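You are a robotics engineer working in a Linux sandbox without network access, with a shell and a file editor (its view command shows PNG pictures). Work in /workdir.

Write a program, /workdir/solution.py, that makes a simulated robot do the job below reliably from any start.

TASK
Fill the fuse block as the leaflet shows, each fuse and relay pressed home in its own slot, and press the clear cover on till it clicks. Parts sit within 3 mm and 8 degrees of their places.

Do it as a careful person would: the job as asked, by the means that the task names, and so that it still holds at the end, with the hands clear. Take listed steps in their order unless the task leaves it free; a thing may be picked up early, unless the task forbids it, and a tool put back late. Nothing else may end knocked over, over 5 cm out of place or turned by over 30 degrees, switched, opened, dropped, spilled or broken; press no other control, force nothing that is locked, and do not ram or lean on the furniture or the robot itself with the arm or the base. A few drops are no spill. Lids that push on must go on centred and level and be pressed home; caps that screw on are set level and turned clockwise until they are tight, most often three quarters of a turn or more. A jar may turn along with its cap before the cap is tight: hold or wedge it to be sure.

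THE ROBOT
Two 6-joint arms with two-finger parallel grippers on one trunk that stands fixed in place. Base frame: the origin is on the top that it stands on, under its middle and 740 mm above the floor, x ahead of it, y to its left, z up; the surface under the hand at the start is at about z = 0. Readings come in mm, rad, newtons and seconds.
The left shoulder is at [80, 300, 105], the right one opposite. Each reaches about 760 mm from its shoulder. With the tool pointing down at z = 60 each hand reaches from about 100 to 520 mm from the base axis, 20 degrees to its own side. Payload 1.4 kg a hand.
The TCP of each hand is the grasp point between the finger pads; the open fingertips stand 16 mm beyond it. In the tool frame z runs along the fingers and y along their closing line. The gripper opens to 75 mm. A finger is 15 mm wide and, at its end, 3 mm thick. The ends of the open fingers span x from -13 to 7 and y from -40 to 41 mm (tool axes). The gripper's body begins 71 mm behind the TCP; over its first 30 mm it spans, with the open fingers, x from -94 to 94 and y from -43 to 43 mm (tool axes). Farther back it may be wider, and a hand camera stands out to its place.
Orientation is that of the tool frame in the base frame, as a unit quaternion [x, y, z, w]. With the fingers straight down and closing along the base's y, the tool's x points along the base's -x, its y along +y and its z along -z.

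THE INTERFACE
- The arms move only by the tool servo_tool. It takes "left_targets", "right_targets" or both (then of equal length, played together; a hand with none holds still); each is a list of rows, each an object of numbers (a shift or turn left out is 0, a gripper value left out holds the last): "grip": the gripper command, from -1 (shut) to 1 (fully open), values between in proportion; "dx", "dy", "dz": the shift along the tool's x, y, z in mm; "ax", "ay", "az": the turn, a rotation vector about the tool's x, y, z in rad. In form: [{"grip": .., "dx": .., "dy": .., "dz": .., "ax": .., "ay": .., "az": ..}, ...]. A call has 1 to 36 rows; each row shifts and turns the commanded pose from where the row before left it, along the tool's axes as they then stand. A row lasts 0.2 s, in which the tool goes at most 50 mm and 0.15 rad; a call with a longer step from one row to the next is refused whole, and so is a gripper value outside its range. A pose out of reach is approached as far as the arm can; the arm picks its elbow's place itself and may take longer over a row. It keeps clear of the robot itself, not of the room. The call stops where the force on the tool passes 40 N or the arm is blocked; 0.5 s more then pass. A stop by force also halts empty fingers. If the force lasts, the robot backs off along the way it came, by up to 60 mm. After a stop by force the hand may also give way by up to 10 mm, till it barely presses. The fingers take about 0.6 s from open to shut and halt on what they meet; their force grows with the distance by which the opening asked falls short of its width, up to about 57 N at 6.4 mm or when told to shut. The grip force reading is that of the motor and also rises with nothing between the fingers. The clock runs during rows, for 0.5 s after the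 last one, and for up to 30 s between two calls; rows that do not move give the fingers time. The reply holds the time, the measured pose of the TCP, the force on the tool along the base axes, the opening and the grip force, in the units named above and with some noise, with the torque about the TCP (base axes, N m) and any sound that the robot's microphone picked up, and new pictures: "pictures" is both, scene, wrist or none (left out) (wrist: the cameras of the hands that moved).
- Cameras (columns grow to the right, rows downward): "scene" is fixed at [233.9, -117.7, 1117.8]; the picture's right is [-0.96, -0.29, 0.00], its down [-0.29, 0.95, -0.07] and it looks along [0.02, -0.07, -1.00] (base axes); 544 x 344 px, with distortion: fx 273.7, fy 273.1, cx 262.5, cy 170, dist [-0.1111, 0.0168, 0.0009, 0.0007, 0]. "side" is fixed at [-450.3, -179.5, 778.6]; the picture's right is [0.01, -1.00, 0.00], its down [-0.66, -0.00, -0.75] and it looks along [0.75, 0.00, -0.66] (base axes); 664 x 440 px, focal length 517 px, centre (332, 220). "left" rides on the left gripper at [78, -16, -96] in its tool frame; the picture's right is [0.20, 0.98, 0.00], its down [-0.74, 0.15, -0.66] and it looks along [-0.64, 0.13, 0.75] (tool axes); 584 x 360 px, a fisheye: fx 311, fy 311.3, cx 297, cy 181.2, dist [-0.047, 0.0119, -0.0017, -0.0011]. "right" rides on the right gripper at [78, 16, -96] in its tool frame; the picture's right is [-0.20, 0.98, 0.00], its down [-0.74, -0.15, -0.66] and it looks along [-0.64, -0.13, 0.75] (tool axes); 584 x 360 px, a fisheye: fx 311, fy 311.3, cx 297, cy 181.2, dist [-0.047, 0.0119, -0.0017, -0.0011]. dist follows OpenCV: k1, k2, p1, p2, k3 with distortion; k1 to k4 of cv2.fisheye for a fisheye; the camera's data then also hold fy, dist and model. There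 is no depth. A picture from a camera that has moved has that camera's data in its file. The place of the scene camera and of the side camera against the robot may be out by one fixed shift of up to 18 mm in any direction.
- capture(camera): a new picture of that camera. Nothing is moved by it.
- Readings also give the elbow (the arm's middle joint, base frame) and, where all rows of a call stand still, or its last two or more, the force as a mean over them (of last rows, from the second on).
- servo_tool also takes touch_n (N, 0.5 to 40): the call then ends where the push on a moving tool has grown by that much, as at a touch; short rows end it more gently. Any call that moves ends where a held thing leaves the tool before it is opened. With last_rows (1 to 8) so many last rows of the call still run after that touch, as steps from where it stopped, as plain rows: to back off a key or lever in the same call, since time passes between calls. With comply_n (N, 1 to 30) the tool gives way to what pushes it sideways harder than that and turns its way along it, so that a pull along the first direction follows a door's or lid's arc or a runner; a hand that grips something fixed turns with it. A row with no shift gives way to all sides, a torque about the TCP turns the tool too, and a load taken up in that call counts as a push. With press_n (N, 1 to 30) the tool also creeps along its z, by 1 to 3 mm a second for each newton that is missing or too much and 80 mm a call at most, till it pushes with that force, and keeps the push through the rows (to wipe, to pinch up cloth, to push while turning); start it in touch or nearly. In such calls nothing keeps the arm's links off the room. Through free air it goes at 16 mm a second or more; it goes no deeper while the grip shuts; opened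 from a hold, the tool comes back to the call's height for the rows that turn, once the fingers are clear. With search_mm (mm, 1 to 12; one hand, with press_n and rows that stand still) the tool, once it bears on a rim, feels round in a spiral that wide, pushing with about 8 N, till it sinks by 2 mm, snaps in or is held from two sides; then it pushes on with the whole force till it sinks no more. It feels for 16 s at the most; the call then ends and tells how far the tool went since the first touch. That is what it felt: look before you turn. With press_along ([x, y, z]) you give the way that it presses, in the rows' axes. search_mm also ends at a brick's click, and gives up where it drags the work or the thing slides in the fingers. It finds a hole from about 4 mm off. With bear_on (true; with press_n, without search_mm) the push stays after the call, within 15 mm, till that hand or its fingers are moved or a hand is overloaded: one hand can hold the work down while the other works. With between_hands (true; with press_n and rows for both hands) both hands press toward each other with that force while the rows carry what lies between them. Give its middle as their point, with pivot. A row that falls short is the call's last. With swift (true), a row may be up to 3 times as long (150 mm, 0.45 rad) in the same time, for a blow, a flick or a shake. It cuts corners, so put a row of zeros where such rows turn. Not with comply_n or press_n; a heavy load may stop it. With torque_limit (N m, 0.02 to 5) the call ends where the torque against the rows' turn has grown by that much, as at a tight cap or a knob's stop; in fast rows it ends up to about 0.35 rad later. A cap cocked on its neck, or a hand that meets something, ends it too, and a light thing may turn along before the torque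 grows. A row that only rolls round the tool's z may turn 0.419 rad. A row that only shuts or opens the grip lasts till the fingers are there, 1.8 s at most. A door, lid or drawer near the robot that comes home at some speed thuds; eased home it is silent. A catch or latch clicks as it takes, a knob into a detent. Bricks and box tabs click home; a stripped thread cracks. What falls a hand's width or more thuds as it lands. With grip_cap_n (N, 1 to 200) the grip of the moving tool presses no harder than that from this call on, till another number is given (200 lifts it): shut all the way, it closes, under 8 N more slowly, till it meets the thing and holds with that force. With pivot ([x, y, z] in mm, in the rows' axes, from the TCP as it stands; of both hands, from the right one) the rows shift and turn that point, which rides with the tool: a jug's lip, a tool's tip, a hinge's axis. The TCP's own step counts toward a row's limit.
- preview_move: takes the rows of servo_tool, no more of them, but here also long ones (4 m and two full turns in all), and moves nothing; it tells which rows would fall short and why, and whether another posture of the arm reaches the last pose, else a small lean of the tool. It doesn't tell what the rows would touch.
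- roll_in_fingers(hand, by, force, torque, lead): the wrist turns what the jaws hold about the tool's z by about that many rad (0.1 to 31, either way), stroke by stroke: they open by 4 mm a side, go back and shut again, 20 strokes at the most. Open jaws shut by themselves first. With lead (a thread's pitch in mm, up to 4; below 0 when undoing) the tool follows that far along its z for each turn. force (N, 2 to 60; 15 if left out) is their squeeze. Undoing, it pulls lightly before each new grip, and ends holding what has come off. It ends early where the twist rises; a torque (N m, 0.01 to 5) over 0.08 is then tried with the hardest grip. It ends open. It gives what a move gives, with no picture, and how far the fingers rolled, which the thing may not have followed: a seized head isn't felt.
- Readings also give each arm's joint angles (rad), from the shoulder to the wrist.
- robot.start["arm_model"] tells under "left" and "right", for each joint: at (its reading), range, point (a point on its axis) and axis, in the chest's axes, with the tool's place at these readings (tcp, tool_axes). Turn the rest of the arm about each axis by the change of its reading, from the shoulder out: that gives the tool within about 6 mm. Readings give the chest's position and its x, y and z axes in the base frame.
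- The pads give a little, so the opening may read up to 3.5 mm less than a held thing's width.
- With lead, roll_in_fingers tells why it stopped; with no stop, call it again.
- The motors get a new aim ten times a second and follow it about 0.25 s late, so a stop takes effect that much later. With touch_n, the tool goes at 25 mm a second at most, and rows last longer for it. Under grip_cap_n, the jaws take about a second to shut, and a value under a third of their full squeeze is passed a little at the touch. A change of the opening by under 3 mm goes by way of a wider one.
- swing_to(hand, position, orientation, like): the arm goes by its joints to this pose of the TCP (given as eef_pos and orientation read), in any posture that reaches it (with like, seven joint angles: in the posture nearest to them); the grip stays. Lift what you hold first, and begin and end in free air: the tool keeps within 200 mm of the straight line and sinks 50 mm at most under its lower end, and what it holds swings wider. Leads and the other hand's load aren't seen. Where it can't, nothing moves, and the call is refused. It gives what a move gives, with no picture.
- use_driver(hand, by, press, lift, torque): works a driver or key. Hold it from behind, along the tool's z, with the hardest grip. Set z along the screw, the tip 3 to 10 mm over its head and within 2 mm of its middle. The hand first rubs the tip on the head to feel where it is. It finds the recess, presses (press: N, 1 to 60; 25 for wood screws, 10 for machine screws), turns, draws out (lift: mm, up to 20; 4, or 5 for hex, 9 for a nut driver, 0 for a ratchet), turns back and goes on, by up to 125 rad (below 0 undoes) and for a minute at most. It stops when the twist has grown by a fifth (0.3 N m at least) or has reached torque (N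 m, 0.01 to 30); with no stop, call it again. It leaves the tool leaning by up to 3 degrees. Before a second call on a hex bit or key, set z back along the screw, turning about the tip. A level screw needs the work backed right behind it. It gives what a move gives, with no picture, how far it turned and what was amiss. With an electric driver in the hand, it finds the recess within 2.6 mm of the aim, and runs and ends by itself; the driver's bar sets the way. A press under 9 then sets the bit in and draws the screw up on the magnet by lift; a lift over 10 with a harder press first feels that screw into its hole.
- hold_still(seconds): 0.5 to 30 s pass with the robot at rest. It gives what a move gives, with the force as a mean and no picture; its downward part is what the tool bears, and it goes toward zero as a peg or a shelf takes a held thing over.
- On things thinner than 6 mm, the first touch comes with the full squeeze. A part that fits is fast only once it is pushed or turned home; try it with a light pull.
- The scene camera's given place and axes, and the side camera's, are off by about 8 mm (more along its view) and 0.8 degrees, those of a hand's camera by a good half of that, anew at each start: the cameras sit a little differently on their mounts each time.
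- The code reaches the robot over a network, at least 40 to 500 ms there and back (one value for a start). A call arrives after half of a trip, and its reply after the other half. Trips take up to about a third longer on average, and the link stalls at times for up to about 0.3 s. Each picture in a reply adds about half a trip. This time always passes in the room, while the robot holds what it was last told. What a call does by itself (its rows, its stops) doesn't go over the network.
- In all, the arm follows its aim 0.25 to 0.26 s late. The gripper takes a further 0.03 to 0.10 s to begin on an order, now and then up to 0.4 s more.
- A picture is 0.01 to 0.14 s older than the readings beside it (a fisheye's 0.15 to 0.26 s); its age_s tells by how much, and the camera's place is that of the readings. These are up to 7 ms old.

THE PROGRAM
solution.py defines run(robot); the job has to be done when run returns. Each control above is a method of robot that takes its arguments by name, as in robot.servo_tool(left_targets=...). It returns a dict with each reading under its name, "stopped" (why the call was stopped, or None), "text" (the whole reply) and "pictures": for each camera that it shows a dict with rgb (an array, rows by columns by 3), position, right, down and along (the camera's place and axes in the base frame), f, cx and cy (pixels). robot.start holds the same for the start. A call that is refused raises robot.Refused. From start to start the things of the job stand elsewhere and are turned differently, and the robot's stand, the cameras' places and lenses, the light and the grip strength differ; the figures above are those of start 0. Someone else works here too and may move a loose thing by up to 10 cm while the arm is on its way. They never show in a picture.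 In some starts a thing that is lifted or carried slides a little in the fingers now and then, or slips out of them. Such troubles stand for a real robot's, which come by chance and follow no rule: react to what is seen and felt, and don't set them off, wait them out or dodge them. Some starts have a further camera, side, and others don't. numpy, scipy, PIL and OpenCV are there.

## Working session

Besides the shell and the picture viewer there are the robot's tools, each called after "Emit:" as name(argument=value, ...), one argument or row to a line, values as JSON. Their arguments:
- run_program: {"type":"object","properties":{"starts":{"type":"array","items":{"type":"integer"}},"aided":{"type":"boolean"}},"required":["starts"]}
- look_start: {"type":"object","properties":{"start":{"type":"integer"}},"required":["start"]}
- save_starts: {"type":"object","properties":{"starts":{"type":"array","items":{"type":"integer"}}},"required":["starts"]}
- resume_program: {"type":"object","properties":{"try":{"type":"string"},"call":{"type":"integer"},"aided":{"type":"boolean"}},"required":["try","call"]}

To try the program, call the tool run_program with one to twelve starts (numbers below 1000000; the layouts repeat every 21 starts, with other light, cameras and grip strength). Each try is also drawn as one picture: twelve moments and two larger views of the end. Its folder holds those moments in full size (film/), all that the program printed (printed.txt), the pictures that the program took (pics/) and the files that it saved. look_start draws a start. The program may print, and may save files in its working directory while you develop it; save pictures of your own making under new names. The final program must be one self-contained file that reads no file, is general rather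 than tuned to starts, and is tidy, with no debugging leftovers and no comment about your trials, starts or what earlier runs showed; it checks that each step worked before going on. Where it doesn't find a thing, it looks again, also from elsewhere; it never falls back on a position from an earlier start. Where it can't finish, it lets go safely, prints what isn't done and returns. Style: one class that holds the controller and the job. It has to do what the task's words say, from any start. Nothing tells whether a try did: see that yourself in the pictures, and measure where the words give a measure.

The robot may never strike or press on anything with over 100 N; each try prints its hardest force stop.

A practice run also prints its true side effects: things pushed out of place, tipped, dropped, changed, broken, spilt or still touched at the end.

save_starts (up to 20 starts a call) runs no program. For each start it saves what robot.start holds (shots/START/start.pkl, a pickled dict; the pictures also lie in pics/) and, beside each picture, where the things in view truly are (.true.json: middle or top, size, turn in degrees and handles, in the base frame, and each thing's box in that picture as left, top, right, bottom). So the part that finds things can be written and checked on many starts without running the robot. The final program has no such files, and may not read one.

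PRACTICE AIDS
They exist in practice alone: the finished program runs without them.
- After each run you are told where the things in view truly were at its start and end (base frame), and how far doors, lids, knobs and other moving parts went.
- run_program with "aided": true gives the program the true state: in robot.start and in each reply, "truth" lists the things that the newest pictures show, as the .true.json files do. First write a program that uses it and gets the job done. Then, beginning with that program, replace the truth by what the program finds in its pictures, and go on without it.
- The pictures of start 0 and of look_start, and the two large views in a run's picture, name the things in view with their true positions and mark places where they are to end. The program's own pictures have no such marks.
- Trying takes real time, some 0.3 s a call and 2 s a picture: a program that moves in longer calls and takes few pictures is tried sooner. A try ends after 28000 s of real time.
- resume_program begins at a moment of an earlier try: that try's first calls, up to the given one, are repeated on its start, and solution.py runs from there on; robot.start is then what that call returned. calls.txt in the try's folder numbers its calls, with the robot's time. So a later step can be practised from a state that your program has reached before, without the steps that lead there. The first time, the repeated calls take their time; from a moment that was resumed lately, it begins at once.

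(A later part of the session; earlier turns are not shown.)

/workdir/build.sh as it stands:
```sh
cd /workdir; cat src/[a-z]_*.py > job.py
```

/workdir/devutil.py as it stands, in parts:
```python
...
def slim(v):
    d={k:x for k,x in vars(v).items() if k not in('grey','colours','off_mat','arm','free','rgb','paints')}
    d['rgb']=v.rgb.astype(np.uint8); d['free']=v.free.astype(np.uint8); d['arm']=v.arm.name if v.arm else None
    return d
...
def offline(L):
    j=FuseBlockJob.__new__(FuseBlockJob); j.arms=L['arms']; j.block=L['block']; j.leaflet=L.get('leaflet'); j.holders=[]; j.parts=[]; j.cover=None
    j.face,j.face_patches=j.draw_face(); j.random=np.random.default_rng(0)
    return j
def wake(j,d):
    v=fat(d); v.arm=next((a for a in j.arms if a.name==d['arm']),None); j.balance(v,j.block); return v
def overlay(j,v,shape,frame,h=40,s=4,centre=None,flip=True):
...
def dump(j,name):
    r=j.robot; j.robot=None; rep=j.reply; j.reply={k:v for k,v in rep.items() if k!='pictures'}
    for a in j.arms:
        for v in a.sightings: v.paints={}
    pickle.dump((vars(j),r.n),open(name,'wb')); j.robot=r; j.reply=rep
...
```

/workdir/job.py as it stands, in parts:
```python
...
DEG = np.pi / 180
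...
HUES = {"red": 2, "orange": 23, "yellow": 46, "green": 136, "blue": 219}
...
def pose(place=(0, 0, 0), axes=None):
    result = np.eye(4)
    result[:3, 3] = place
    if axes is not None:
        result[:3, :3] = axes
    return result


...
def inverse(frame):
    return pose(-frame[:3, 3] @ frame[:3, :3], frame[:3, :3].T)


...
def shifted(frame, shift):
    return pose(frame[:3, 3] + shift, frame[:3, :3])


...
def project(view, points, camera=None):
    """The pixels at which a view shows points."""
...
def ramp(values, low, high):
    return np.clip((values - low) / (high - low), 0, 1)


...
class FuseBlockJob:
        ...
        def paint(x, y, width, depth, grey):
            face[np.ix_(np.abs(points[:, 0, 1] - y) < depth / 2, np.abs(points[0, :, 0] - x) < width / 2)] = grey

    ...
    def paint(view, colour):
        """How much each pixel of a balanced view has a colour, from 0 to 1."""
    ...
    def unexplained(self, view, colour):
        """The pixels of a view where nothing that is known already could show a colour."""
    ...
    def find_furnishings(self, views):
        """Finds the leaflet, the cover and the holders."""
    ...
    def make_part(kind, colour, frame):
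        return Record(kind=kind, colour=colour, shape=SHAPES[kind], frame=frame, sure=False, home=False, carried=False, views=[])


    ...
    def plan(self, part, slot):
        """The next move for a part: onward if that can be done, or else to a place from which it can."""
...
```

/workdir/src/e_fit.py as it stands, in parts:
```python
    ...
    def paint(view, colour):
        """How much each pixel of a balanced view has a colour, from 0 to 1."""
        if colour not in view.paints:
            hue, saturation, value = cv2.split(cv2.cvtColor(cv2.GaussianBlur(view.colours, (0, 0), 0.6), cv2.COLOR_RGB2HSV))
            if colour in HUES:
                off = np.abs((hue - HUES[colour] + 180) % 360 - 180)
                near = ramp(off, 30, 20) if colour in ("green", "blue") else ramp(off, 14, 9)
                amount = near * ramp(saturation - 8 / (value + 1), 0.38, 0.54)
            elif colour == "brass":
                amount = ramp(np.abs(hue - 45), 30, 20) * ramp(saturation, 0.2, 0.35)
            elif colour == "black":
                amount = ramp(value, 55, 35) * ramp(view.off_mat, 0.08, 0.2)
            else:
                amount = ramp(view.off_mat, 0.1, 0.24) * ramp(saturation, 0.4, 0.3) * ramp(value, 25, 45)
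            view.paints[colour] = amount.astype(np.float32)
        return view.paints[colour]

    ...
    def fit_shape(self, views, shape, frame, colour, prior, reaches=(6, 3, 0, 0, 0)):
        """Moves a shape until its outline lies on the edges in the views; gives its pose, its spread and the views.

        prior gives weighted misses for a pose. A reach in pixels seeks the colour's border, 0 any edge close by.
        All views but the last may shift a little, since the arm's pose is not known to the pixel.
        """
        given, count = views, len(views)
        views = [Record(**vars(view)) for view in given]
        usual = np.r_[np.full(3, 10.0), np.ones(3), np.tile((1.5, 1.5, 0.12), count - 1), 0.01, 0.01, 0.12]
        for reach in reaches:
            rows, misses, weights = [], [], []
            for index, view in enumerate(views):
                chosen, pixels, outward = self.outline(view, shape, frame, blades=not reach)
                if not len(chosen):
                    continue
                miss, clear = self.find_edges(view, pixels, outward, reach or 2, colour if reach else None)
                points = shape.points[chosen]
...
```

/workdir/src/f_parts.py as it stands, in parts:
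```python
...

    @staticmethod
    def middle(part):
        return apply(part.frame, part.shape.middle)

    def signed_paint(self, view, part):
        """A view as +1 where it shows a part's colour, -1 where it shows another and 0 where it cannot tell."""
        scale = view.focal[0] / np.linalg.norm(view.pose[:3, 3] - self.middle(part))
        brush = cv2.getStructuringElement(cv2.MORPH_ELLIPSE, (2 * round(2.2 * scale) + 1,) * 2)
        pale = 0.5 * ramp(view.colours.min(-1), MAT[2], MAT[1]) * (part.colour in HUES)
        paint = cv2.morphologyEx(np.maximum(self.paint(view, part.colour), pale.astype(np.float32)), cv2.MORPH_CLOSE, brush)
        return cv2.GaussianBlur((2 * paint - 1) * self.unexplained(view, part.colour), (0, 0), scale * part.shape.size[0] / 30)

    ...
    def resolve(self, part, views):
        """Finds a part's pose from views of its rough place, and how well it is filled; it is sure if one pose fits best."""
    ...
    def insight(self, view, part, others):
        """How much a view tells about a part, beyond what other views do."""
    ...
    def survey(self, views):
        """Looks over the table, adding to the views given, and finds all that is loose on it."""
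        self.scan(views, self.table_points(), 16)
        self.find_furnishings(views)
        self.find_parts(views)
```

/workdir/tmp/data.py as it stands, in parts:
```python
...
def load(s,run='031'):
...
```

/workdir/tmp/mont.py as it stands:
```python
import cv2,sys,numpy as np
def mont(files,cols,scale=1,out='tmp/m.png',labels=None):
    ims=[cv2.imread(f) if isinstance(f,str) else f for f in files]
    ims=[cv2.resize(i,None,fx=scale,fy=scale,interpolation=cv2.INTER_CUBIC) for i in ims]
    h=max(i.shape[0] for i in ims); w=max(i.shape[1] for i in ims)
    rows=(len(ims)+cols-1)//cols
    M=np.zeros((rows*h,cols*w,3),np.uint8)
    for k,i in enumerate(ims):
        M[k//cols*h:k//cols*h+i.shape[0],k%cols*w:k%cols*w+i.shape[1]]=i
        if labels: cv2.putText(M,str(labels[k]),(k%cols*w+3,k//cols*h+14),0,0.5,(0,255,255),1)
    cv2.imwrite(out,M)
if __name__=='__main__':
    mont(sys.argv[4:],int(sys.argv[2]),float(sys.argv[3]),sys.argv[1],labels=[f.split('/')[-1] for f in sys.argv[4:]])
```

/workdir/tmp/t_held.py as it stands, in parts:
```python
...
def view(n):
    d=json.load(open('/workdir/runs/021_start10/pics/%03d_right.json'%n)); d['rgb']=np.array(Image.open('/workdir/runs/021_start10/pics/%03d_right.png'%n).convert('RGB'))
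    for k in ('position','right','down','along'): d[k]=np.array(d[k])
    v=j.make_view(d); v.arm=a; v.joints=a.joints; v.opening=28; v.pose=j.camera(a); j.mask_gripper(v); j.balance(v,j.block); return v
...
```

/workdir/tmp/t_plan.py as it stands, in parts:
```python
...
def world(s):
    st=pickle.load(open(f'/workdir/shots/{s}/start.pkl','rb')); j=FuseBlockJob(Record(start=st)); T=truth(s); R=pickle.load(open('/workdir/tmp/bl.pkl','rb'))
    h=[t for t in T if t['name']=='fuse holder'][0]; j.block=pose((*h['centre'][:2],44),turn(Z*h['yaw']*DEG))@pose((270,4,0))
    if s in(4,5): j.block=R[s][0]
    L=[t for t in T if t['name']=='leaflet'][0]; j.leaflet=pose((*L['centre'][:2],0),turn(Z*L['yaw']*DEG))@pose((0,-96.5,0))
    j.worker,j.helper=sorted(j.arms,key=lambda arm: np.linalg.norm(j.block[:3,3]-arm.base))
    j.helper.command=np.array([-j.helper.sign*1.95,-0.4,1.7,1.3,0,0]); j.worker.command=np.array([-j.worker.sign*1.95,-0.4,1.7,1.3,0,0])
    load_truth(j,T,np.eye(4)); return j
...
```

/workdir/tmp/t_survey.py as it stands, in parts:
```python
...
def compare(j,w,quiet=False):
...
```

```bash
cd /workdir/tmp; cat > t_log.py <<'E'
from t_survey import *
run=sys.argv[1]
for s in map(int,sys.argv[2:]):
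    L=pickle.load(open(f'/workdir/runs/{run}_start{s}/log.pkl','rb')); j=offline(L); j.parts=L['parts']
    w=world(L['layout']); M=j.block@inverse(w.block)
    for p in w.parts+[w.cover]+w.holders: p.frame=M@p.frame
    print(s,open(f'/workdir/runs/{run}_start{s}/out.txt').read().split('\n')[-2],len(L['holders']),L['cover'] and (L['cover'].frame-w.cover.frame)[:3,3],compare(j,w))
E
python3 t_log.py 032 0 5 9 11 14 17; grep -v peak ../runs/032_start11/out.txt | cut -c1-110; tail -n +6 plan.txt; head -c 1500 ../runs/032_start11/calls.txt
```

```text
0 done 37 236 106 402 30 19:07:18 2 [ 3.14  0.67 -0.5 ] ['small blue/blue sure=False err [-0.1 -0.2 -0. ] 0 1', 'MISSING maxi green', 'EXTRA small blue True [  6. 144. -31.]']
5 done 31 223 90 362 25 19:06:41 2 [ 5.22  8.94 -0.21] ['maxi orange/orange sure=True err [ 3.9 12.9 -1.1] 3 15']
9 done 41 319 121 483 35 19:09:14 2 [ 0.57 -2.41 -0.71] ['small blue/blue sure=False err [-1.8 -0.5 -0. ] 0 0', 'small red/red sure=False err [-0.8  0.5 -0.1] 0 0', 'maxi orange/orange sure=True err [-0.4  1.1 -3.2] 2 10']
11 done 33 251 95 393 28 19:07:43 2 [ 0.95  0.36 -0.7 ] ['MISSING relay white', 'EXTRA relay grey False [-143. -212.  -40.]', 'EXTRA relay grey False [ -62. -290.  -40.]']
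14 done 38 284 110 461 31 19:08:20 2 [ 0.29 -1.89 -0.48] ['small red/red sure=False err [-1.1  1.7  0. ] 0 0', 'MISSING small red', 'maxi green/green sure=False err [ 0.2 -0.2 -0.1] 0 0', 'MISSING relay grey']
17 done 42 290 121 488 37 19:08:46 2 [ 0.15 -0.03 -0.6 ] ['small red/red sure=False err [-1.5 -0.1 -0. ] 0 0', 'small blue/blue sure=False err [-1.3 -1.  -0. ] 0 1', 'MISSING maxi green', 'EXTRA small blue False [-46.  91. -31.]']
layout 11 19:01:09
calibrated 66 99 6
      scan 0.48
      scan 0.36
      scan 0.26
      scan 0.19
      scan 0.13
      scan 0.09
      scan 0.06
      scan 0.04
      scan 0.02
      worths [0.44 0.16 0.14]
      worths [1.08 0.24 0.18]
      worths [1.44 0.87 0.18]
      resolve relay grey True [ 0.63  0.31  0.83 -2.56  0.7   0.    0.05] True
      worths [0.14 0.12]
      worths [1.36 0.13 0.1 ]
      worths [1.36 1.35 0.13]
      resolve relay grey True [ 0.66  0.24  0.8  -0.34  0.68 -0.27  0.11] True
      worths [0.32 0.08 0.05]
      worths [1.08 0.32 0.07]
      worths [1.08 1.03 0.15]
      resolve relay grey True [ -0.13  -0.29  -0.29 -16.87   0.12  -0.2    0.29] False
      worths [0.37 0.19 0.06]
      worths [0.15]
      worths [1.1  0.09]
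      worths [0.27 0.06 0.04]
      worths [1.17 0.27 0.04]
      worths [1.17 0.97 0.1 ]
      resolve maxi green True [ 1.18  0.57  0.6  -1.75  0.74  0.85  0.96] True
      worths [1.03 0.3  0.23]
      worths [1.03 0.91 0.3 ]
      resolve maxi green True [ 1.1   0.5   0.62 -2.48  0.76  0.71  0.97] True
      worths [0.98 0.39 0.2 ]
      worths [1.03 0.98 0.24]
      resolve maxi orange True [ 1.26  0.69  0.75 -0.61  0.83  0.69  0.97] True
      worths [0.55 0.07 0.06]
      worths [1.4  0.55 0.07]
      resolve small red True [ 0.74  0.35  0.28  0.1   0.69 -0.05  0.22] False
      worths [1.4  0.86 0.5 ]
      resolve small red True [ 0.84  0.46  0.41  0.15  0.79 -0.13  0.26] True
      worths [1.01 0.58 0.49]
      resolve small red True [ 0.91  0.48  0.33 -0.05  0.79 -0.15  0.48] False
      worths [1.16 0.83 0.49]
      resolve small red True [ 0.84  0.51  0.4   0.37  0.77 -0.23  0.39] True
      worths [0.66 0.64 0.55]
      resolve small blue True [ 1.26  1.11  0.46 -0.13  0.87  0.66  0.85] True
      worths [1.04 0.53 0.38]
      resolve small blue True [ 0.74  0.3   0.59 -0.78  0.64 -0.2   0.47] True
      worths [0.95 0.71 0.67]
      resolve small yellow True [ 0.86  0.48  0.43 -1.35  0.81 -0.54  0.52] True
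done 33 251 95 393 28 19:07:43
5 sr:x30/30 sb:x10/10 sy:x0/0 sb:Hx5/5T,(12s)x0/0F,x40/50 sr:z15/15T,(57s)x35/55 mg:z40/40F,x45/45 mo:FAIL mg:x5/5F,x40/50 rw:y0/0 rg:y0/0 rg:x5/5 cb:y15/15 74
6 sr:x0/0 sb:x0/0 sy:x0/0 sb:x0/0 sr:x0/0 mg:x0/0F,x35/55 mo:x35/55 mg:x10/10F,x35/55 rw:x0/0 rg:y0/0 rg:y20/20 cb:y50/50 2
7 sr:x5/5 sb:x10/10 sy:y0/0 sb:x10/10 sr:x0/0 mg:x0/0F,x40/50 mo:x0/0F,x40/50 mg:x0/0F,x35/55 rw:y5/5 rg:y0/0 rg:x0/0 cb:y50/50 3
8 sr:z0/0F,x40/50 sb:x20/20 sy:x0/0 sb:x20/20 sr:y0/0 mg:x10/10F,x40/50 mo:x0/0F,x40/50 mg:x5/5F,x35/55 rw:x5/5 rg:y20/20 rg:x0/0 cb:x50/50 6
9 sr:x0/0 sb:x0/0 sy:x0/0 sb:x0/0 sr:x0/0 mg:x0/0F,x35/55 mo:FAIL mg:x5/5F,x40/50 rw:x0/0 rg:x0/0 rg:x5/5 cb:y45/45 3
10 sr:x0/0 sb:y10/10 sy:x0/0 sb:x0/0 sr:x0/0 mg:x0/0F,x40/50 mo:x0/0F,x45/45 mg:z10/10F,(11s)x40/50 rw:y0/0 rg:x25/25 rg:x0/0 cb:y45/45 15
11 sr:x15/15 sb:x0/0 sy:x0/0 sb:x0/0F,x40/50 sr:x0/0 mg:x0/0F,x40/50 mo:x20/20F,x40/50 mg:x35/55 rw:y35/35T,x0/0 rg:x0/0 rg:x0/0 cb:y35/35 4
12 sr:x0/0 sb:x0/0 sy:FAIL sb:x0/0 sr:FAIL mg:z25/25F,x40/50 mo:x5/5F,x40/50 mg:x0/0F,x40/50 rw:y0/0 rg:x0/0 rg:x50/40T,x0/0 cb:y20/20 4
13 sr:x5/5 sb:x15/15 sy:x0/0 sb:x0/0 sr:x0/0 mg:x35/55 mo:x10/10F,x45/45 mg:x15/15F,x45/45 rw:x20/20 rg:x0/0 rg:x0/0 cb:FAIL 5
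14 sr:x0/0 sb:x0/0 sy:x0/0 sb:x0/0 sr:x0/0 mg:x35/55 mo:x5/5F,x40/50 mg:z20/20F,x40/50 rw:x10/10 rg:y0/0 rg:x0/0 cb:x55/55 2
15 sr:x0/0 sb:x0/0 -- sb:x0/0 sr:x40/50 mg:x10/10F,x40/50 mo:x9/10F,x40/50 mg:x35/55 rw:x0/0 rg:y25/25 rg:y5/5T,x0/0 cb:y55/55 4
16 sr:x15/15 sb:x25/25 sy:x0/0 sb:x0/0 sr:y0/0 mg:x40/40F,x45/45 mo:z40/40F,x40/50 mg:FAIL rw:y0/0 rg:y0/0 rg:x0/0 cb:y20/20 3
17 sr:x0/0 sb:y0/0 sy:x0/0 sb:x0/0 sr:x20/20 mg:x1/0 mo:x35/55 mg:x0/0F,x40/50 rw:x0/0 rg:y5/5 rg:y15/15 cb:x55/55 1
18 sr:x0/0 sb:x0/0 sy:x5/5 sb:x0/0 sr:x0/0 mg:x0/0F,x40/50 mo:x0/0F,x40/50 mg:x6/5F,x40/50 rw:y10/10 rg:y0/0 rg:y0/0 cb:y30/30 4
19 sr:x15/15 sb:x0/0 sy:x0/0 sb:x15/15 sr:x5/5 mg:FAIL mo:x0/0F,x40/50 mg:x0/0F,x40/50 rw:y0/0 rg:x0/0 rg:x0/0T,(55s)x0/0T,(48s)x0/0T,(49s)x0/0T,(55s)x0/0T,(53s) cb:y0/0 266
20 sr:x0/0 sb:x5/5 sy:x0/0 sb:x0/0 sr:x10/10F,x40/50 mg:x10/10F,x40/50 mo:x0/0F,x40/50 mg:z0/0F,(7s)x40/50 rw:x10/10 rg:y0/0 rg:x15/15 cb:y50/50 11
1 3.5 s servo_tool
2 4.5 s servo_tool
3 11.4 s servo_tool
4 12.5 s servo_tool
5 15.4 s servo_tool
6 16.2 s servo_tool
7 23.0 s servo_tool
8 23.8 s servo_tool
9 31.3 s servo_tool
10 32.1 s servo_tool
11 38.5 s servo_tool
12 39.3 s servo_tool
13 41.6 s servo_tool
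14 42.5 s servo_tool
15 48.4 s servo_tool
16 49.2 s servo_tool
17 53.2 s servo_tool
18 54.1 s servo_tool
19 57.6 s servo_tool
20 58.4 s servo_tool
21 60.6 s servo_tool
22 61.5 s servo_tool
23 64.7 s servo_tool
24 65.6 s servo_tool
25 67.2 s servo_tool
26 71.2 s servo_tool
27 72.0 s servo_tool
28 73.1 s servo_tool
29 79.7 s servo_tool
30 80.5 s servo_tool
31 81.6 s servo_tool
32 87.4 s servo_tool
33 88.3 s servo_tool
34 89.4 s servo_tool
35 94.4 s servo_tool
36 95.4 s servo_tool
37 96.5 s servo_tool
38 101.9 s servo_tool
39 102.7 s servo_tool
40 103.8 s servo_tool
41 109.7 s servo_tool
42 110.5 s servo_tool
43 111.6 s servo_tool
44 118.9 s servo_tool
45 119.8 s servo_tool
46 120.9 s servo_tool
47 125.8 s servo_tool
48 126.6 s servo_tool
49 127.7 s servo_tool
50 133.0 s servo_tool
51 133.9 s servo_tool
52 143.8 s servo_tool
53 148.0 s servo_tool
54 148.8 s servo_tool
55 149.9 s servo_tool
56 152.8 s servo_tool
57 153.7 s servo_tool
58 155.2 s servo_tool
59 160.1 s servo_tool
60 160.9 s servo_tool
61 162.1 s servo_tool
62 166.8 s servo_tool
63 167.6 s servo_tool
64 169.2 s servo_tool
65 172.8 s servo_tool
66 173.6 s servo_tool
67 174.7 s servo_tool
68 182.0 s servo_tool
69 182.8 s servo_tool
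70 184.3 s servo_tool
71 185.6
```

```bash
cd /workdir/tmp; for s in 0 17 14; do echo == $s; grep -v -e worths -e scan ../runs/032_start$s/out.txt | cut -c1-110 | awk '/resolve relay/{next} {print}' | tail -n +8 | head -42; done
```

```text
== 0
      peak 0.42 [-112.5 -151.5  -40. ]
      peak 0.34 [-367.5  184.5  -19. ]
      peak 0.57 [-124.5 -142.5  -40. ]
      peak 0.21 [-121.5   73.5  -19. ]
      resolve maxi green True [ 1.18  0.54  0.38 -0.72  0.72  0.86  0.94] False
      resolve maxi green True [ 1.18  0.56  0.59 -0.66  0.73  0.81  0.96] True
      resolve maxi green True [ 0.54  0.26 -0.32  1.53  0.34  0.75  0.15] False
      peak 0.81 [-364.5  190.5  -40. ]
      peak 0.18 [-349.5  151.5    6. ]
      resolve maxi orange True [ 1.22  0.68  0.75 -2.17  0.83  0.84  0.95] True
      peak 0.82 [-73.5 133.5 -31. ]
      peak 0.58 [-34.5  91.5 -31. ]
      peak 0.27 [-55.5  97.5   6. ]
      resolve small red True [ 0.63  0.63  0.46 -3.35  0.77 -0.21  0.19] False
      resolve small red True [ 0.78  0.41  0.49 -1.55  0.75  0.    0.13] True
      resolve small red True [ 0.64  0.45  0.5  -1.23  0.7  -0.44  0.09] True
      peak 0.88 [  7.5 154.5 -40. ]
      peak 0.7 [  4.5 133.5 -19. ]
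      peak 0.68 [-145.5   22.5  -31. ]
      peak 0.37 [-130.5    7.5  -19. ]
      peak 0.27 [ 13.5 103.5   6. ]
      peak 0.24 [-166.5   37.5    6. ]
      peak 0.17 [-13.5 103.5   6. ]
      resolve small blue True [ 0.51  0.41  0.53 -2.94  0.67 -0.33  0.12] False
      resolve small blue True [ 0.5   0.46  0.53  2.95  0.67 -0.82  0.4 ] False
      resolve small blue True [ 0.49  0.44  0.53  2.82  0.66 -0.82  0.36] False
      resolve small blue True [ 0.56  0.47  0.51 -2.85  0.71 -0.33  0.12] False
      resolve small blue True [ 0.54  0.5   0.5  -3.14  0.71 -0.33  0.12] False
      resolve small blue True [ 0.59  0.56  0.52 -2.82  0.73 -0.33  0.12] False
      resolve small blue True [ 0.57  0.57  0.51 -2.89  0.72 -0.33  0.12] False
      resolve small blue True [ 0.67  0.57  0.57 -1.57  0.72 -0.44  0.15] False
      resolve small blue True [ 0.66  0.54  0.57 -1.55  0.73 -0.56  0.14] True
      resolve small blue True [ 0.69  0.53  0.53 -0.28  0.66 -0.36  0.34] True
      peak 0.58 [-325.5   55.5  -31. ]
      peak 0.32 [-340.5   43.5  -40. ]
      resolve small yellow False [0.82 0.7  0.55 0.24 0.82 0.38 0.1 ] True
done 37 236 106 402 30 19:07:18
== 17
      peak 0.41 [-361.5   94.5  -40. ]
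      peak 0.22 [  52.5 -289.5    6. ]
      peak 0.69 [-364.5   76.5  -40. ]
      peak 0.34 [-274.5  -61.5  -40. ]
      peak 0.26 [-328.5   64.5    6. ]
      resolve maxi green True [ 1.04  0.42  0.59 -1.5   0.62  0.81  0.85] True
      resolve maxi green True [ 0.47  0.46  0.04  0.58  0.46 -0.43  0.32] False
      resolve maxi green True [-0.04 -0.16 -0.28 13.56  0.13  0.61  0.02] False
      peak 0.78 [ -46.5 -121.5  -40. ]
      resolve maxi orange True [ 1.22  0.56  0.68 -0.46  0.76  0.86  0.96] True
      peak 0.71 [-73.5 142.5 -31. ]
      peak 0.66 [-286.5  112.5  -31. ]
      peak 0.32 [-124.5  124.5    6. ]
      peak 0.32 [-73.5 100.5   6. ]
      peak 0.25 [-67.5 166.5 -40. ]
      peak 0.21 [-265.5  100.5    6. ]
      resolve small red True [ 0.87  0.42  0.36 -0.46  0.72  0.35  0.26] False
      resolve small red True [ 0.73  0.35  0.44 -0.89  0.65  0.25  0.11] True
      resolve small red True [ 0.76  0.47  0.28 -0.06  0.66  0.17  0.23] False
      resolve small red True [ 0.82  0.41  0.21 -0.82  0.7   0.17  0.3 ] False
      resolve small red True [ 0.78  0.42  0.39 -0.3   0.68  0.14  0.23] False
      resolve small red True [ 0.73  0.31  0.37 -0.43  0.68  0.    0.19] False
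      resolve small red True [ 0.74  0.31  0.37 -0.47  0.68  0.    0.21] False
      resolve small red True [-0.08 -0.15 -0.02 43.37  0.08  0.67  0.02] False
      resolve small red True [-0.08 -0.09 -0.19 73.03  0.22 -0.33  0.2 ] False
      resolve small red True [ 0.12  0.04  0.   16.33  0.25  0.86  0.02] False
      peak 0.78 [-250.5  118.5  -31. ]
      peak 0.46 [-49.5  88.5 -31. ]
      peak 0.27 [-274.5  106.5    6. ]
      peak 0.25 [-43.5 109.5 -40. ]
      peak 0.23 [-238.5  133.5  -31. ]
      peak 0.23 [-232.5  106.5    6. ]
      resolve small blue True [ 0.68  0.28  0.68 -0.94  0.68 -0.29  0.2 ] True
      resolve small blue True [ 0.36  0.22  0.35 -1.02  0.47 -0.66  0.06] False
      resolve small blue True [ 0.32  0.26  0.35 -0.67  0.44 -0.66  0.06] False
      resolve small blue True [ 0.34  0.23  0.35 -0.38  0.45 -0.66  0.06] False
      resolve small blue True [ 0.33  0.18  0.35 -0.39  0.44 -0.66  0.06] False
      resolve small blue True [ 0.32  0.17  0.35 -0.43  0.43 -0.66  0.06] False
      resolve small blue True [-0.29 -0.36 -0.65 28.38  0.11 -0.62  0.08] False
      resolve small blue True [ 0.35  0.24  0.35 -1.24  0.46 -0.66  0.07] False
      resolve small blue True [ 0.47  0.31  0.42 -0.35  0.51 -0.33  0.11] False
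      resolve small blue True [ 0.47  0.33  0.42 -0.41  0.5  -0.33  0.09] False
== 14
      peak 0.36 [-382.5  121.5  -31. ]
      peak 0.25 [-361.5   94.5    6. ]
      peak 0.25 [ 4.5 58.5  6. ]
      peak 0.77 [-370.5  133.5  -40. ]
      peak 0.58 [  10.5 -139.5  -40. ]
      peak 0.49 [-349.5  100.5    6. ]
      peak 0.19 [-340.5  142.5    6. ]
      resolve maxi green True [ 1.19  0.57  0.31 -0.51  0.73  0.83  0.96] False
      resolve maxi green True [ 0.93  0.43  0.37 -1.38  0.57  0.58  0.83] False
      resolve maxi green True [ 0.93  0.43  0.37 -1.75  0.6   0.57  0.8 ] False
      resolve maxi green True [ 1.25  0.61  0.33 -1.24  0.8   0.85  0.95] False
      resolve maxi green True [ 1.18  0.58  0.56 -0.92  0.73  0.86  0.92] True
      resolve maxi green True [-0.26 -0.33 -0.74 56.04  0.12 -0.46  0.03] False
      resolve maxi green False [ 0.09  0.04 -0.07  8.27  0.29 -0.63  0.1 ] False
      peak 0.76 [-439.5  -43.5  -40. ]
      peak 0.57 [-403.5  -52.5    6. ]
      resolve maxi orange True [ 1.19  0.56  0.72 -1.86  0.77  0.86  0.95] True
      peak 0.6 [-202.5 -139.5  -31. ]
      peak 0.54 [-271.5 -109.5  -31. ]
      peak 0.24 [-178.5 -124.5    6. ]
      peak 0.2 [-235.5 -106.5    6. ]
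      resolve small red True [ 0.67  0.48  0.13 -2.39  0.63 -0.22  0.53] False
      resolve small red True [0.91 0.61 0.34 0.49 0.79 0.1  0.32] False
      resolve small red True [0.81 0.51 0.32 0.59 0.68 0.28 0.26] False
      resolve small red True [0.8  0.5  0.19 1.41 0.69 0.   0.38] False
      resolve small red True [ 0.82  0.61  0.32  0.66  0.76 -0.07  0.25] False
      resolve small red True [ 0.86  0.54  0.4   0.28  0.78 -0.13  0.33] False
      resolve small red True [-0.34 -0.35 -0.68 52.56  0.02 -0.4   0.06] False
      resolve small red True [-0.03 -0.09 -0.12 54.98  0.14  0.48  0.13] False
      peak 0.76 [-229.5  124.5  -40. ]
      peak 0.66 [ -43.5 -121.5  -31. ]
      peak 0.28 [-196.5   88.5    6. ]
      peak 0.23 [-205.5  109.5  -19. ]
      resolve small blue True [ 0.74  0.36  0.51 -0.29  0.7  -0.5   0.47] True
      resolve small blue True [ 0.63  0.35  0.42 -1.01  0.64 -0.33  0.18] True
      peak 0.87 [-64.5 121.5 -40. ]
      peak 0.3 [-58.5  85.5   6. ]
      resolve small yellow True [ 0.82  0.39  0.49  0.87  0.78 -0.2   0.28] True
done 38 284 110 461 31 19:08:20
```

```bash
cd /workdir/tmp; cat > t_look.py <<'E'
from data import *
ims=[];labs=[]
for arg in sys.argv[1:]:
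    run,s,kind,colour,n=arg.split(':'); j,views,close,w=load(int(s),run); j.find_furnishings(views[:20]); allv=views+[v for k,v in close]
    t=[p for p in w.parts if p.kind==kind and p.colour==colour][int(n)]
    p=j.make_part(t.kind,'grey' if t.kind=='relay' else t.colour,t.frame.copy()); ch=[]
    for _ in range(3): ch.append(allv[np.argmax([j.insight(v,p,ch) for v in allv])])
    for v in ch:
        c=project(v,j.middle(p)).round().astype(int); h=26 if kind=='small' else 44
        for im in (np.clip(v.colours,0,255)[:,:,::-1],np.repeat(j.paint(v,p.colour)[...,None]*255,3,2),np.repeat(j.signed_paint(v,p)[...,None]*127+127,3,2)):
            ims.append(cv2.resize(cv2.copyMakeBorder(im.astype(np.uint8),299,299,299,299,0)[c[1]+299-h:c[1]+299+h,c[0]+299-h:c[0]+299+h],(130,130),interpolation=cv2.INTER_CUBIC)); labs.append('')
mont(ims,9,1,'m.png',labs)
E
python3 t_look.py 032:0:maxi:green:0 032:0:small:blue:0 032:17:maxi:green:0 032:17:small:blue:0 032:17:small:red:1 032:14:small:red:0 032:14:maxi:green:1 032:0:small:yellow:0
```

```text
(no output)
```

View /workdir/tmp/m.png

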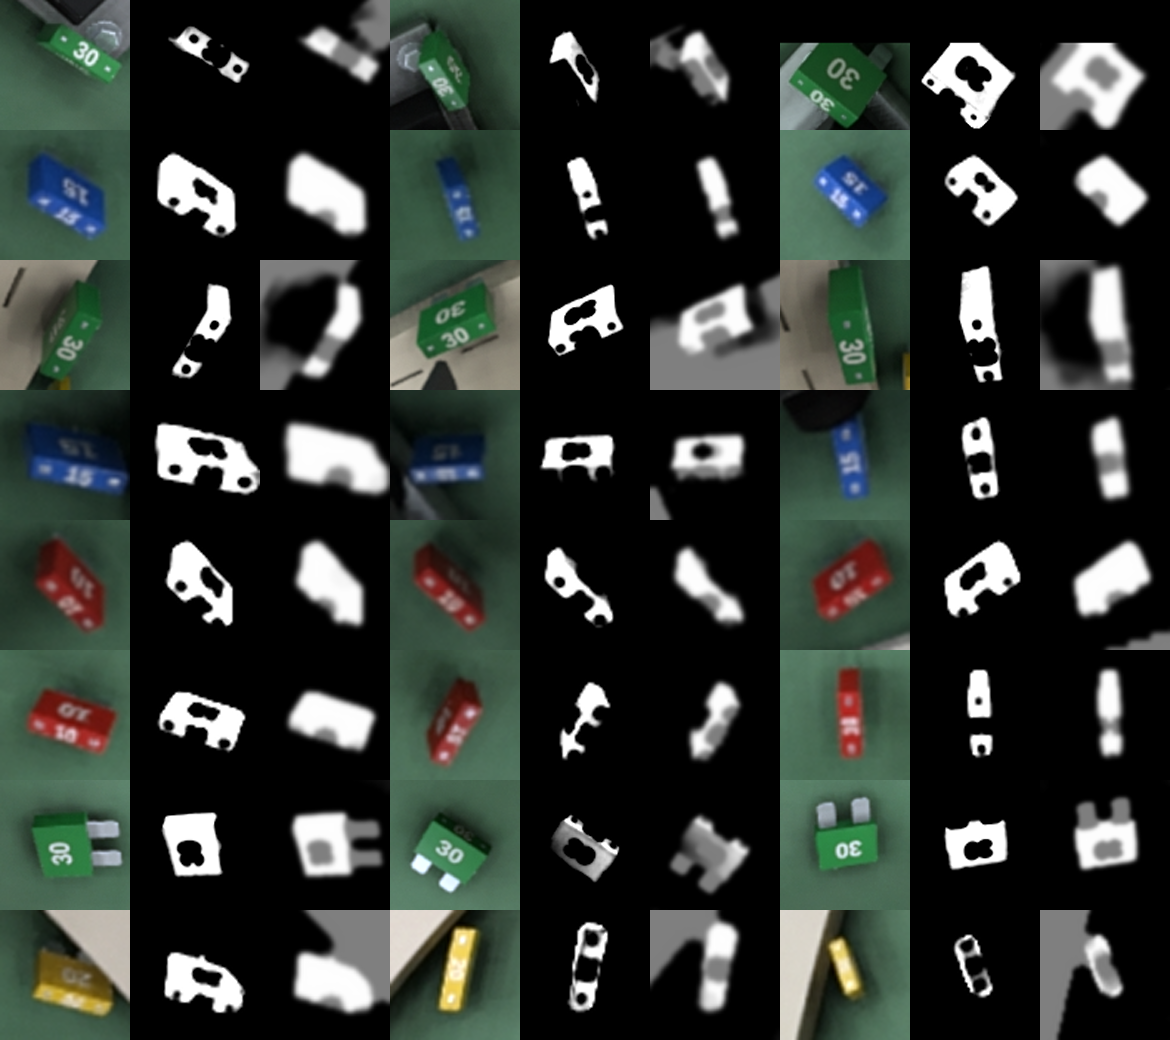

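```bash
cd /workdir/tmp; cat > mkcases.py <<'E'
from data import *
cases=[]
for run,ss in (('031',(2,4,12,15,19)),('032',(0,5,9,11,14,17))):
  for s in ss:
    j,views,close,w=load(s,run); j.find_furnishings(views[:20]); allv=views+[v for k,v in close]; items=[]; keep={}
    for k,t in enumerate(w.parts):
        if (s,k) in((2,6),) or (s,t.colour)==(11,'white') or s==14 and t.kind=='relay' and abs(j.middle(t)[0]-157)<20: continue
        p=j.make_part(t.kind,t.colour,t.frame.copy()); ch=[]; ws=[]
        if s in(4,5):
            d=np.mean([min((h.frame[:3,3]-g.frame[:3,3] for g in w.holders),key=np.linalg.norm) for h in j.holders],0); t.frame=shifted(t.frame,d*(1,1,0)); p.frame=t.frame.copy()
        for _ in range(3):
            I=[j.insight(v,p,[allv[i] for i in ch]) for v in allv]; ch.append(int(np.argmax(I))); ws.append(max(I))
        for i in ch: keep[i]=slim(allv[i])
        items.append((k,t,ch,ws))
    cases.append(dict(s=s,arms=j.arms,block=j.block,leaflet=j.leaflet,holders=j.holders,cover=j.cover,views=keep,items=items))
pickle.dump(cases,open('cases.pkl','wb'))
E
python3 mkcases.py; cat > t_cases.py <<'E'
from data import *
rng=np.random.default_rng(int(sys.argv[1]) if len(sys.argv)>1 else 0); rows=[]; ims=[];labs=[]
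for c in pickle.load(open('cases.pkl','rb')):
    j=offline(c); j.holders=c['holders']; j.cover=c['cover']; V={i:wake(j,d) for i,d in c['views'].items()}; j.random=rng
    for k,t,ch,ws in c['items']:
        if ws[1]<0.2: continue
        log=[]; j.trace=lambda *a: log.append(a)
        p=j.make_part(t.kind,'grey' if t.kind=='relay' else t.colour,pose(j.middle(t)+rng.normal(0,3,3)*(1,1,2)-t.shape.middle)); j.parts=[p]
        vs=[V[i] for i,x in zip(ch,ws) if x>0.03][::-1]; j.resolve(p,vs)
        a=np.arccos(np.clip(p.frame[:3,2]@t.frame[:3,2],-1,1))/DEG; b=np.arccos(np.clip(abs(p.frame[:3,1]@t.frame[:3,1]) if t.kind!='relay' else p.frame[:3,1]@t.frame[:3,1],-1,1))/DEG
        if t.kind=='relay' and t.frame[2,2]<.5: a=min(a,abs(a-90),180-a); b=0
        e=j.middle(p)-j.middle(t); odd=np.abs(t.frame[2,:3]).max()<0.999
        bad=a>5 or p.colour!=t.colour or b>6 or abs(e[2])>1.5
        rows.append((['small','maxi','relay'].index(t.kind),bad,p.sure,*log[-1][4]))
        if bad or not p.sure or odd:
            print(c['s'],k,t.kind,t.colour,np.round(ws,1),'err',e.round(1),round(a),round(b),*log[-1][3:],'BAD'*int(bad),'odd'*int(odd))
            for v in vs[-2:]: ims.append(overlay(j,v,p.shape,p.frame,40,1.75)); labs.append('%d.%d'%(c['s'],k))
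R=np.array(rows,float)
for k in range(3):
    r=R[R[:,0]==k]; print(k,len(r),'bad',r[:,1].sum(),'sure',r[:,2].sum(),'\n  p10',np.percentile(r[:,3:],10,0),'\n  med',np.median(r[:,3:],0),'\n  p90',np.percentile(r[:,3:],90,0))
mont(ims[:60],10,1,'m.png',labs[:60])
E
cd ..; python3 - <<'E'
p='src/f_parts.py'; s=open(p).read()
a=s.index('        pale = 0.5 *'); b=s.index('    @staticmethod\n    def coverage')
s=s[:a]+'''        paint = self.paint(view, part.colour)
        foreign = np.maximum(ramp(view.off_mat, 0.28, 0.14), 0.2) if part.colour in HUES else 1
        signed = cv2.morphologyEx(paint - (1 - paint) * foreign, cv2.MORPH_CLOSE, brush)
        return cv2.GaussianBlur(signed * self.unexplained(view, part.colour), (0, 0), scale * part.shape.size[0] / 30)

'''+s[b:]
open(p,'w').write(s)
p='src/e_fit.py'; s=open(p).read()
s=s.replace('''                near = ramp(off, 30, 20) if colour in ("green", "blue") else ramp(off, 14, 9)
                amount = near * ramp(saturation - 8 / (value + 1), 0.38, 0.54)''','''                near = ramp(off, 30, 20) if colour in ("green", "blue") else ramp(off, 15, 10)
                least = {"red": 0.25, "blue": 0.25, "green": 0.35}.get(colour, 0.33)
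                amount = near * ramp(saturation - 8 / (value + 1), least, least + 0.12)''')
s=s.replace('''np.tile((1.5, 1.5, 0.12), count - 1), 0.01, 0.01, 0.12]''','''np.tile((1.0, 1.0, 0.4), count - 1), 0.01, 0.01, 0.4 if count > 1 else 0.12]''')
open(p,'w').write(s)
E
sh build.sh; cd tmp; time python3 t_cases.py
```

```text
2 2 small red [0.8 0.8 0.6] err [-1.5  0.5 -0.6] 1 31 False [ 1.2   0.67  0.79 -0.8   0.86  0.86  0.9 ] True BAD 
4 2 small blue [0.8 0.5 0.3] err [-4.7 -3.7 -0. ] 180 0 True [0.99 0.47 0.87 0.1  0.63 0.79 0.71] True BAD 
4 7 relay white [0.5 0.3 0.3] err [ 0.7 -1.7 -0. ] 6 0 True [ 1.08  0.6   0.76 -1.13  0.76  0.75  0.59] True BAD 
4 9 relay grey [0.9 0.6 0.4] err [  4.6 -12.1  14.5] 0 0 True [ 0.15 -0.04  0.61  3.7   0.27  0.16  0.12] False BAD 
12 10 relay grey [1.1 0.8 0.2] err [10.   1.8 -0. ] 7 0 True [ 1.03  0.55  0.78 -0.83  0.7   0.68  0.66] True BAD 
15 3 small red [0.7 0.3 0.2] err [ 6.  -1.3  0. ] 179 0 True [1.32 0.74 0.88 0.11 0.88 0.82 0.91] True BAD 
15 5 maxi orange [1.  1.  0.3] err [-2.2 -1.   2.1] 2 5 False [1.1  0.79 0.82 1.01 0.8  0.76 0.81] True BAD odd
19 10 relay grey [1.  0.7 0.4] err [ 0.1 -0.5 -0. ] 6 0 True [ 0.94  0.52  0.68 -0.14  0.64  0.66  0.54] True BAD 
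0 5 maxi green [1.1 1.  0.7] err [-2.9 -5.9 -3.3] 140 40 False [ 0.41  0.09  0.48  4.89  0.55 -0.48  0.27] False BAD odd
5 6 maxi orange [1.4 1.  0.5] err [ 0.3  2.5 -0.1] 3 15 False [1.17 0.62 0.81 0.08 0.83 0.81 0.94] True BAD odd
5 8 relay white [1.1 0.8 0.3] err [-1.7 -1.3 -1.8] 0 0 False [ 0.65  0.47  0.66 -1.98  0.96  0.    0.42] True BAD 
9 6 maxi orange [1.1 1.  0.6] err [-1.7 -0.1  0.3] 3 10 False [1.02 0.53 0.82 0.56 0.69 0.86 0.87] True BAD odd
17 1 small blue [1.4 1.  0.8] err [-1.8 -0.8 -0.2] 0 1 True [ 0.36  0.23  0.82 -0.72  0.47 -0.67  0.07] False  
17 2 small yellow [1.2 1.  0.7] err [-2.5 -0.8 -0.1] 0 0 True [ 0.97  0.4   0.35 -0.34  0.77  0.53  0.31] False  
17 5 maxi green [1.4 1.3 0.7] err [-2.3 -0.3 -0.5] 179 1 True [ 0.67  0.64  0.51 -1.    0.6   0.    0.22] False BAD 
0 53 bad 3.0 sure 51.0 
  p10 [ 0.7   0.35  0.63 -0.86  0.65 -0.47  0.13] 
  med [0.83 0.44 0.79 0.1  0.74 0.   0.34] 
  p90 [1.17 0.71 0.91 1.13 0.83 0.81 0.8 ]
1 30 bad 5.0 sure 28.0 
  p10 [ 0.98  0.41  0.51 -0.7   0.6   0.54  0.65] 
  med [1.13 0.53 0.68 0.3  0.69 0.85 0.94] 
  p90 [1.2  0.67 0.82 1.07 0.8  0.86 0.97]
2 29 bad 5.0 sure 28.0 
  p10 [ 0.61  0.2   0.71 -1.57  0.61 -0.2   0.11] 
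  med [ 0.78  0.38  0.85 -0.73  0.75 -0.11  0.23] 
  p90 [1.01 0.54 0.93 0.71 0.92 0.26 0.55]
real	0m33.072s
user	0m32.869s
sys	0m0.603s
```

```bash
cd /workdir
cat src/f_parts.py | head -60
```

```text
    # ---- Finding how a part lies ----

    @staticmethod
    def middle(part):
        return apply(part.frame, part.shape.middle)

    def signed_paint(self, view, part):
        """A view as +1 where it shows a part's colour, -1 where it shows another and 0 where it cannot tell."""
        scale = view.focal[0] / np.linalg.norm(view.pose[:3, 3] - self.middle(part))
        brush = cv2.getStructuringElement(cv2.MORPH_ELLIPSE, (2 * round(2.2 * scale) + 1,) * 2)
        paint = self.paint(view, part.colour)
        foreign = np.maximum(ramp(view.off_mat, 0.28, 0.14), 0.2) if part.colour in HUES else 1
        signed = cv2.morphologyEx(paint - (1 - paint) * foreign, cv2.MORPH_CLOSE, brush)
        return cv2.GaussianBlur(signed * self.unexplained(view, part.colour), (0, 0), scale * part.shape.size[0] / 30)

    @staticmethod
    def coverage(views, images, size, axes, middles):
        """For many poses of a box, the sum of the images over its silhouettes, in proportion."""
        total = 0
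        for view, image in zip(views, images):
            facing = unit(view.pose[:3, 3] - middles[0]) @ axes
            for axis in range(3):
                face = np.roll(grid((1, 1), 5).reshape(-1, 3) + Z / 2, axis + 1, 1) * size
                points = middles[:, None] + np.sign(facing[:, axis, None, None]) * face @ axes.transpose(0, 2, 1)
                total = total + np.abs(facing[:, axis]) / size[axis] * sample(image, project(view, points)).mean(1)
        return total

    def fill(self, views, images, part):
        """How much of a part's silhouette has its colour, up to 1."""
        placed = part.shape.size, part.frame[None, :3, :3], self.middle(part)[None]
        return (self.coverage(views, images, *placed) / (self.coverage(views, [view.free for view in views], *placed) + 1e-3))[0]

    def search_body(self, views, images, shape, middle, doubt, flat):
        """The pose in which a body covers its colour best, found by narrowing down random trials."""
        axes = np.resize(ORIENTATIONS[:FLAT_COUNT] if flat else ORIENTATIONS, (len(ORIENTATIONS) // (1 + flat), 3, 3))
        middles = middle + self.random.normal(0, doubt, (len(axes), 3))
        for spread in (0.5, 0.35, 0.25, 0.15, 0.08):
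            best = np.argsort(-self.coverage(views, images, shape.size, axes, middles))[:40].repeat(10)
            twists = self.random.normal(0, 0.35 * spread, (len(best), 3)) * (Z if flat else 1)
            axes = Rotation.from_rotvec(twists).as_matrix() @ axes[best]
            middles = middles[best] + self.random.normal(0, doubt * spread, (len(best), 3))
        best = self.coverage(views, images, shape.size, axes, middles).argmax()
        return pose(middles[best] - axes[best] @ shape.middle, axes[best])

    def height_above_support(self, part, frame):
        """How far a part that lies flat is above the nearest level on which it could rest, or stand in a slot."""
        levels, middle = [0.0], apply(frame, part.shape.middle)
        for place, (low, high) in self.fixtures():
            local = apply(inverse(place), middle)
            if (local > low - 3)[:2].all() and (local < high + 3)[:2].all():
                levels += [place[2, 3] + high[2]]
                levels += [levels[-1] - BLADE_LENGTHS[part.kind]] * bool(frame[2, 2] > 0.9 and high[2] == HOLDERS[0][2])
        return min(self.lowest(frame, part.shape.corners) - np.array(levels), key=abs)

    def oddness(self, part, frame, flat):
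        """How unlikely it is that a part rests in a pose: one that is not flat must lean on something."""
        if flat:
            return 0.3 * ramp(abs(self.height_above_support(part, frame)), 1.5, 5)
        points = apply(frame, part.shape.points)
```

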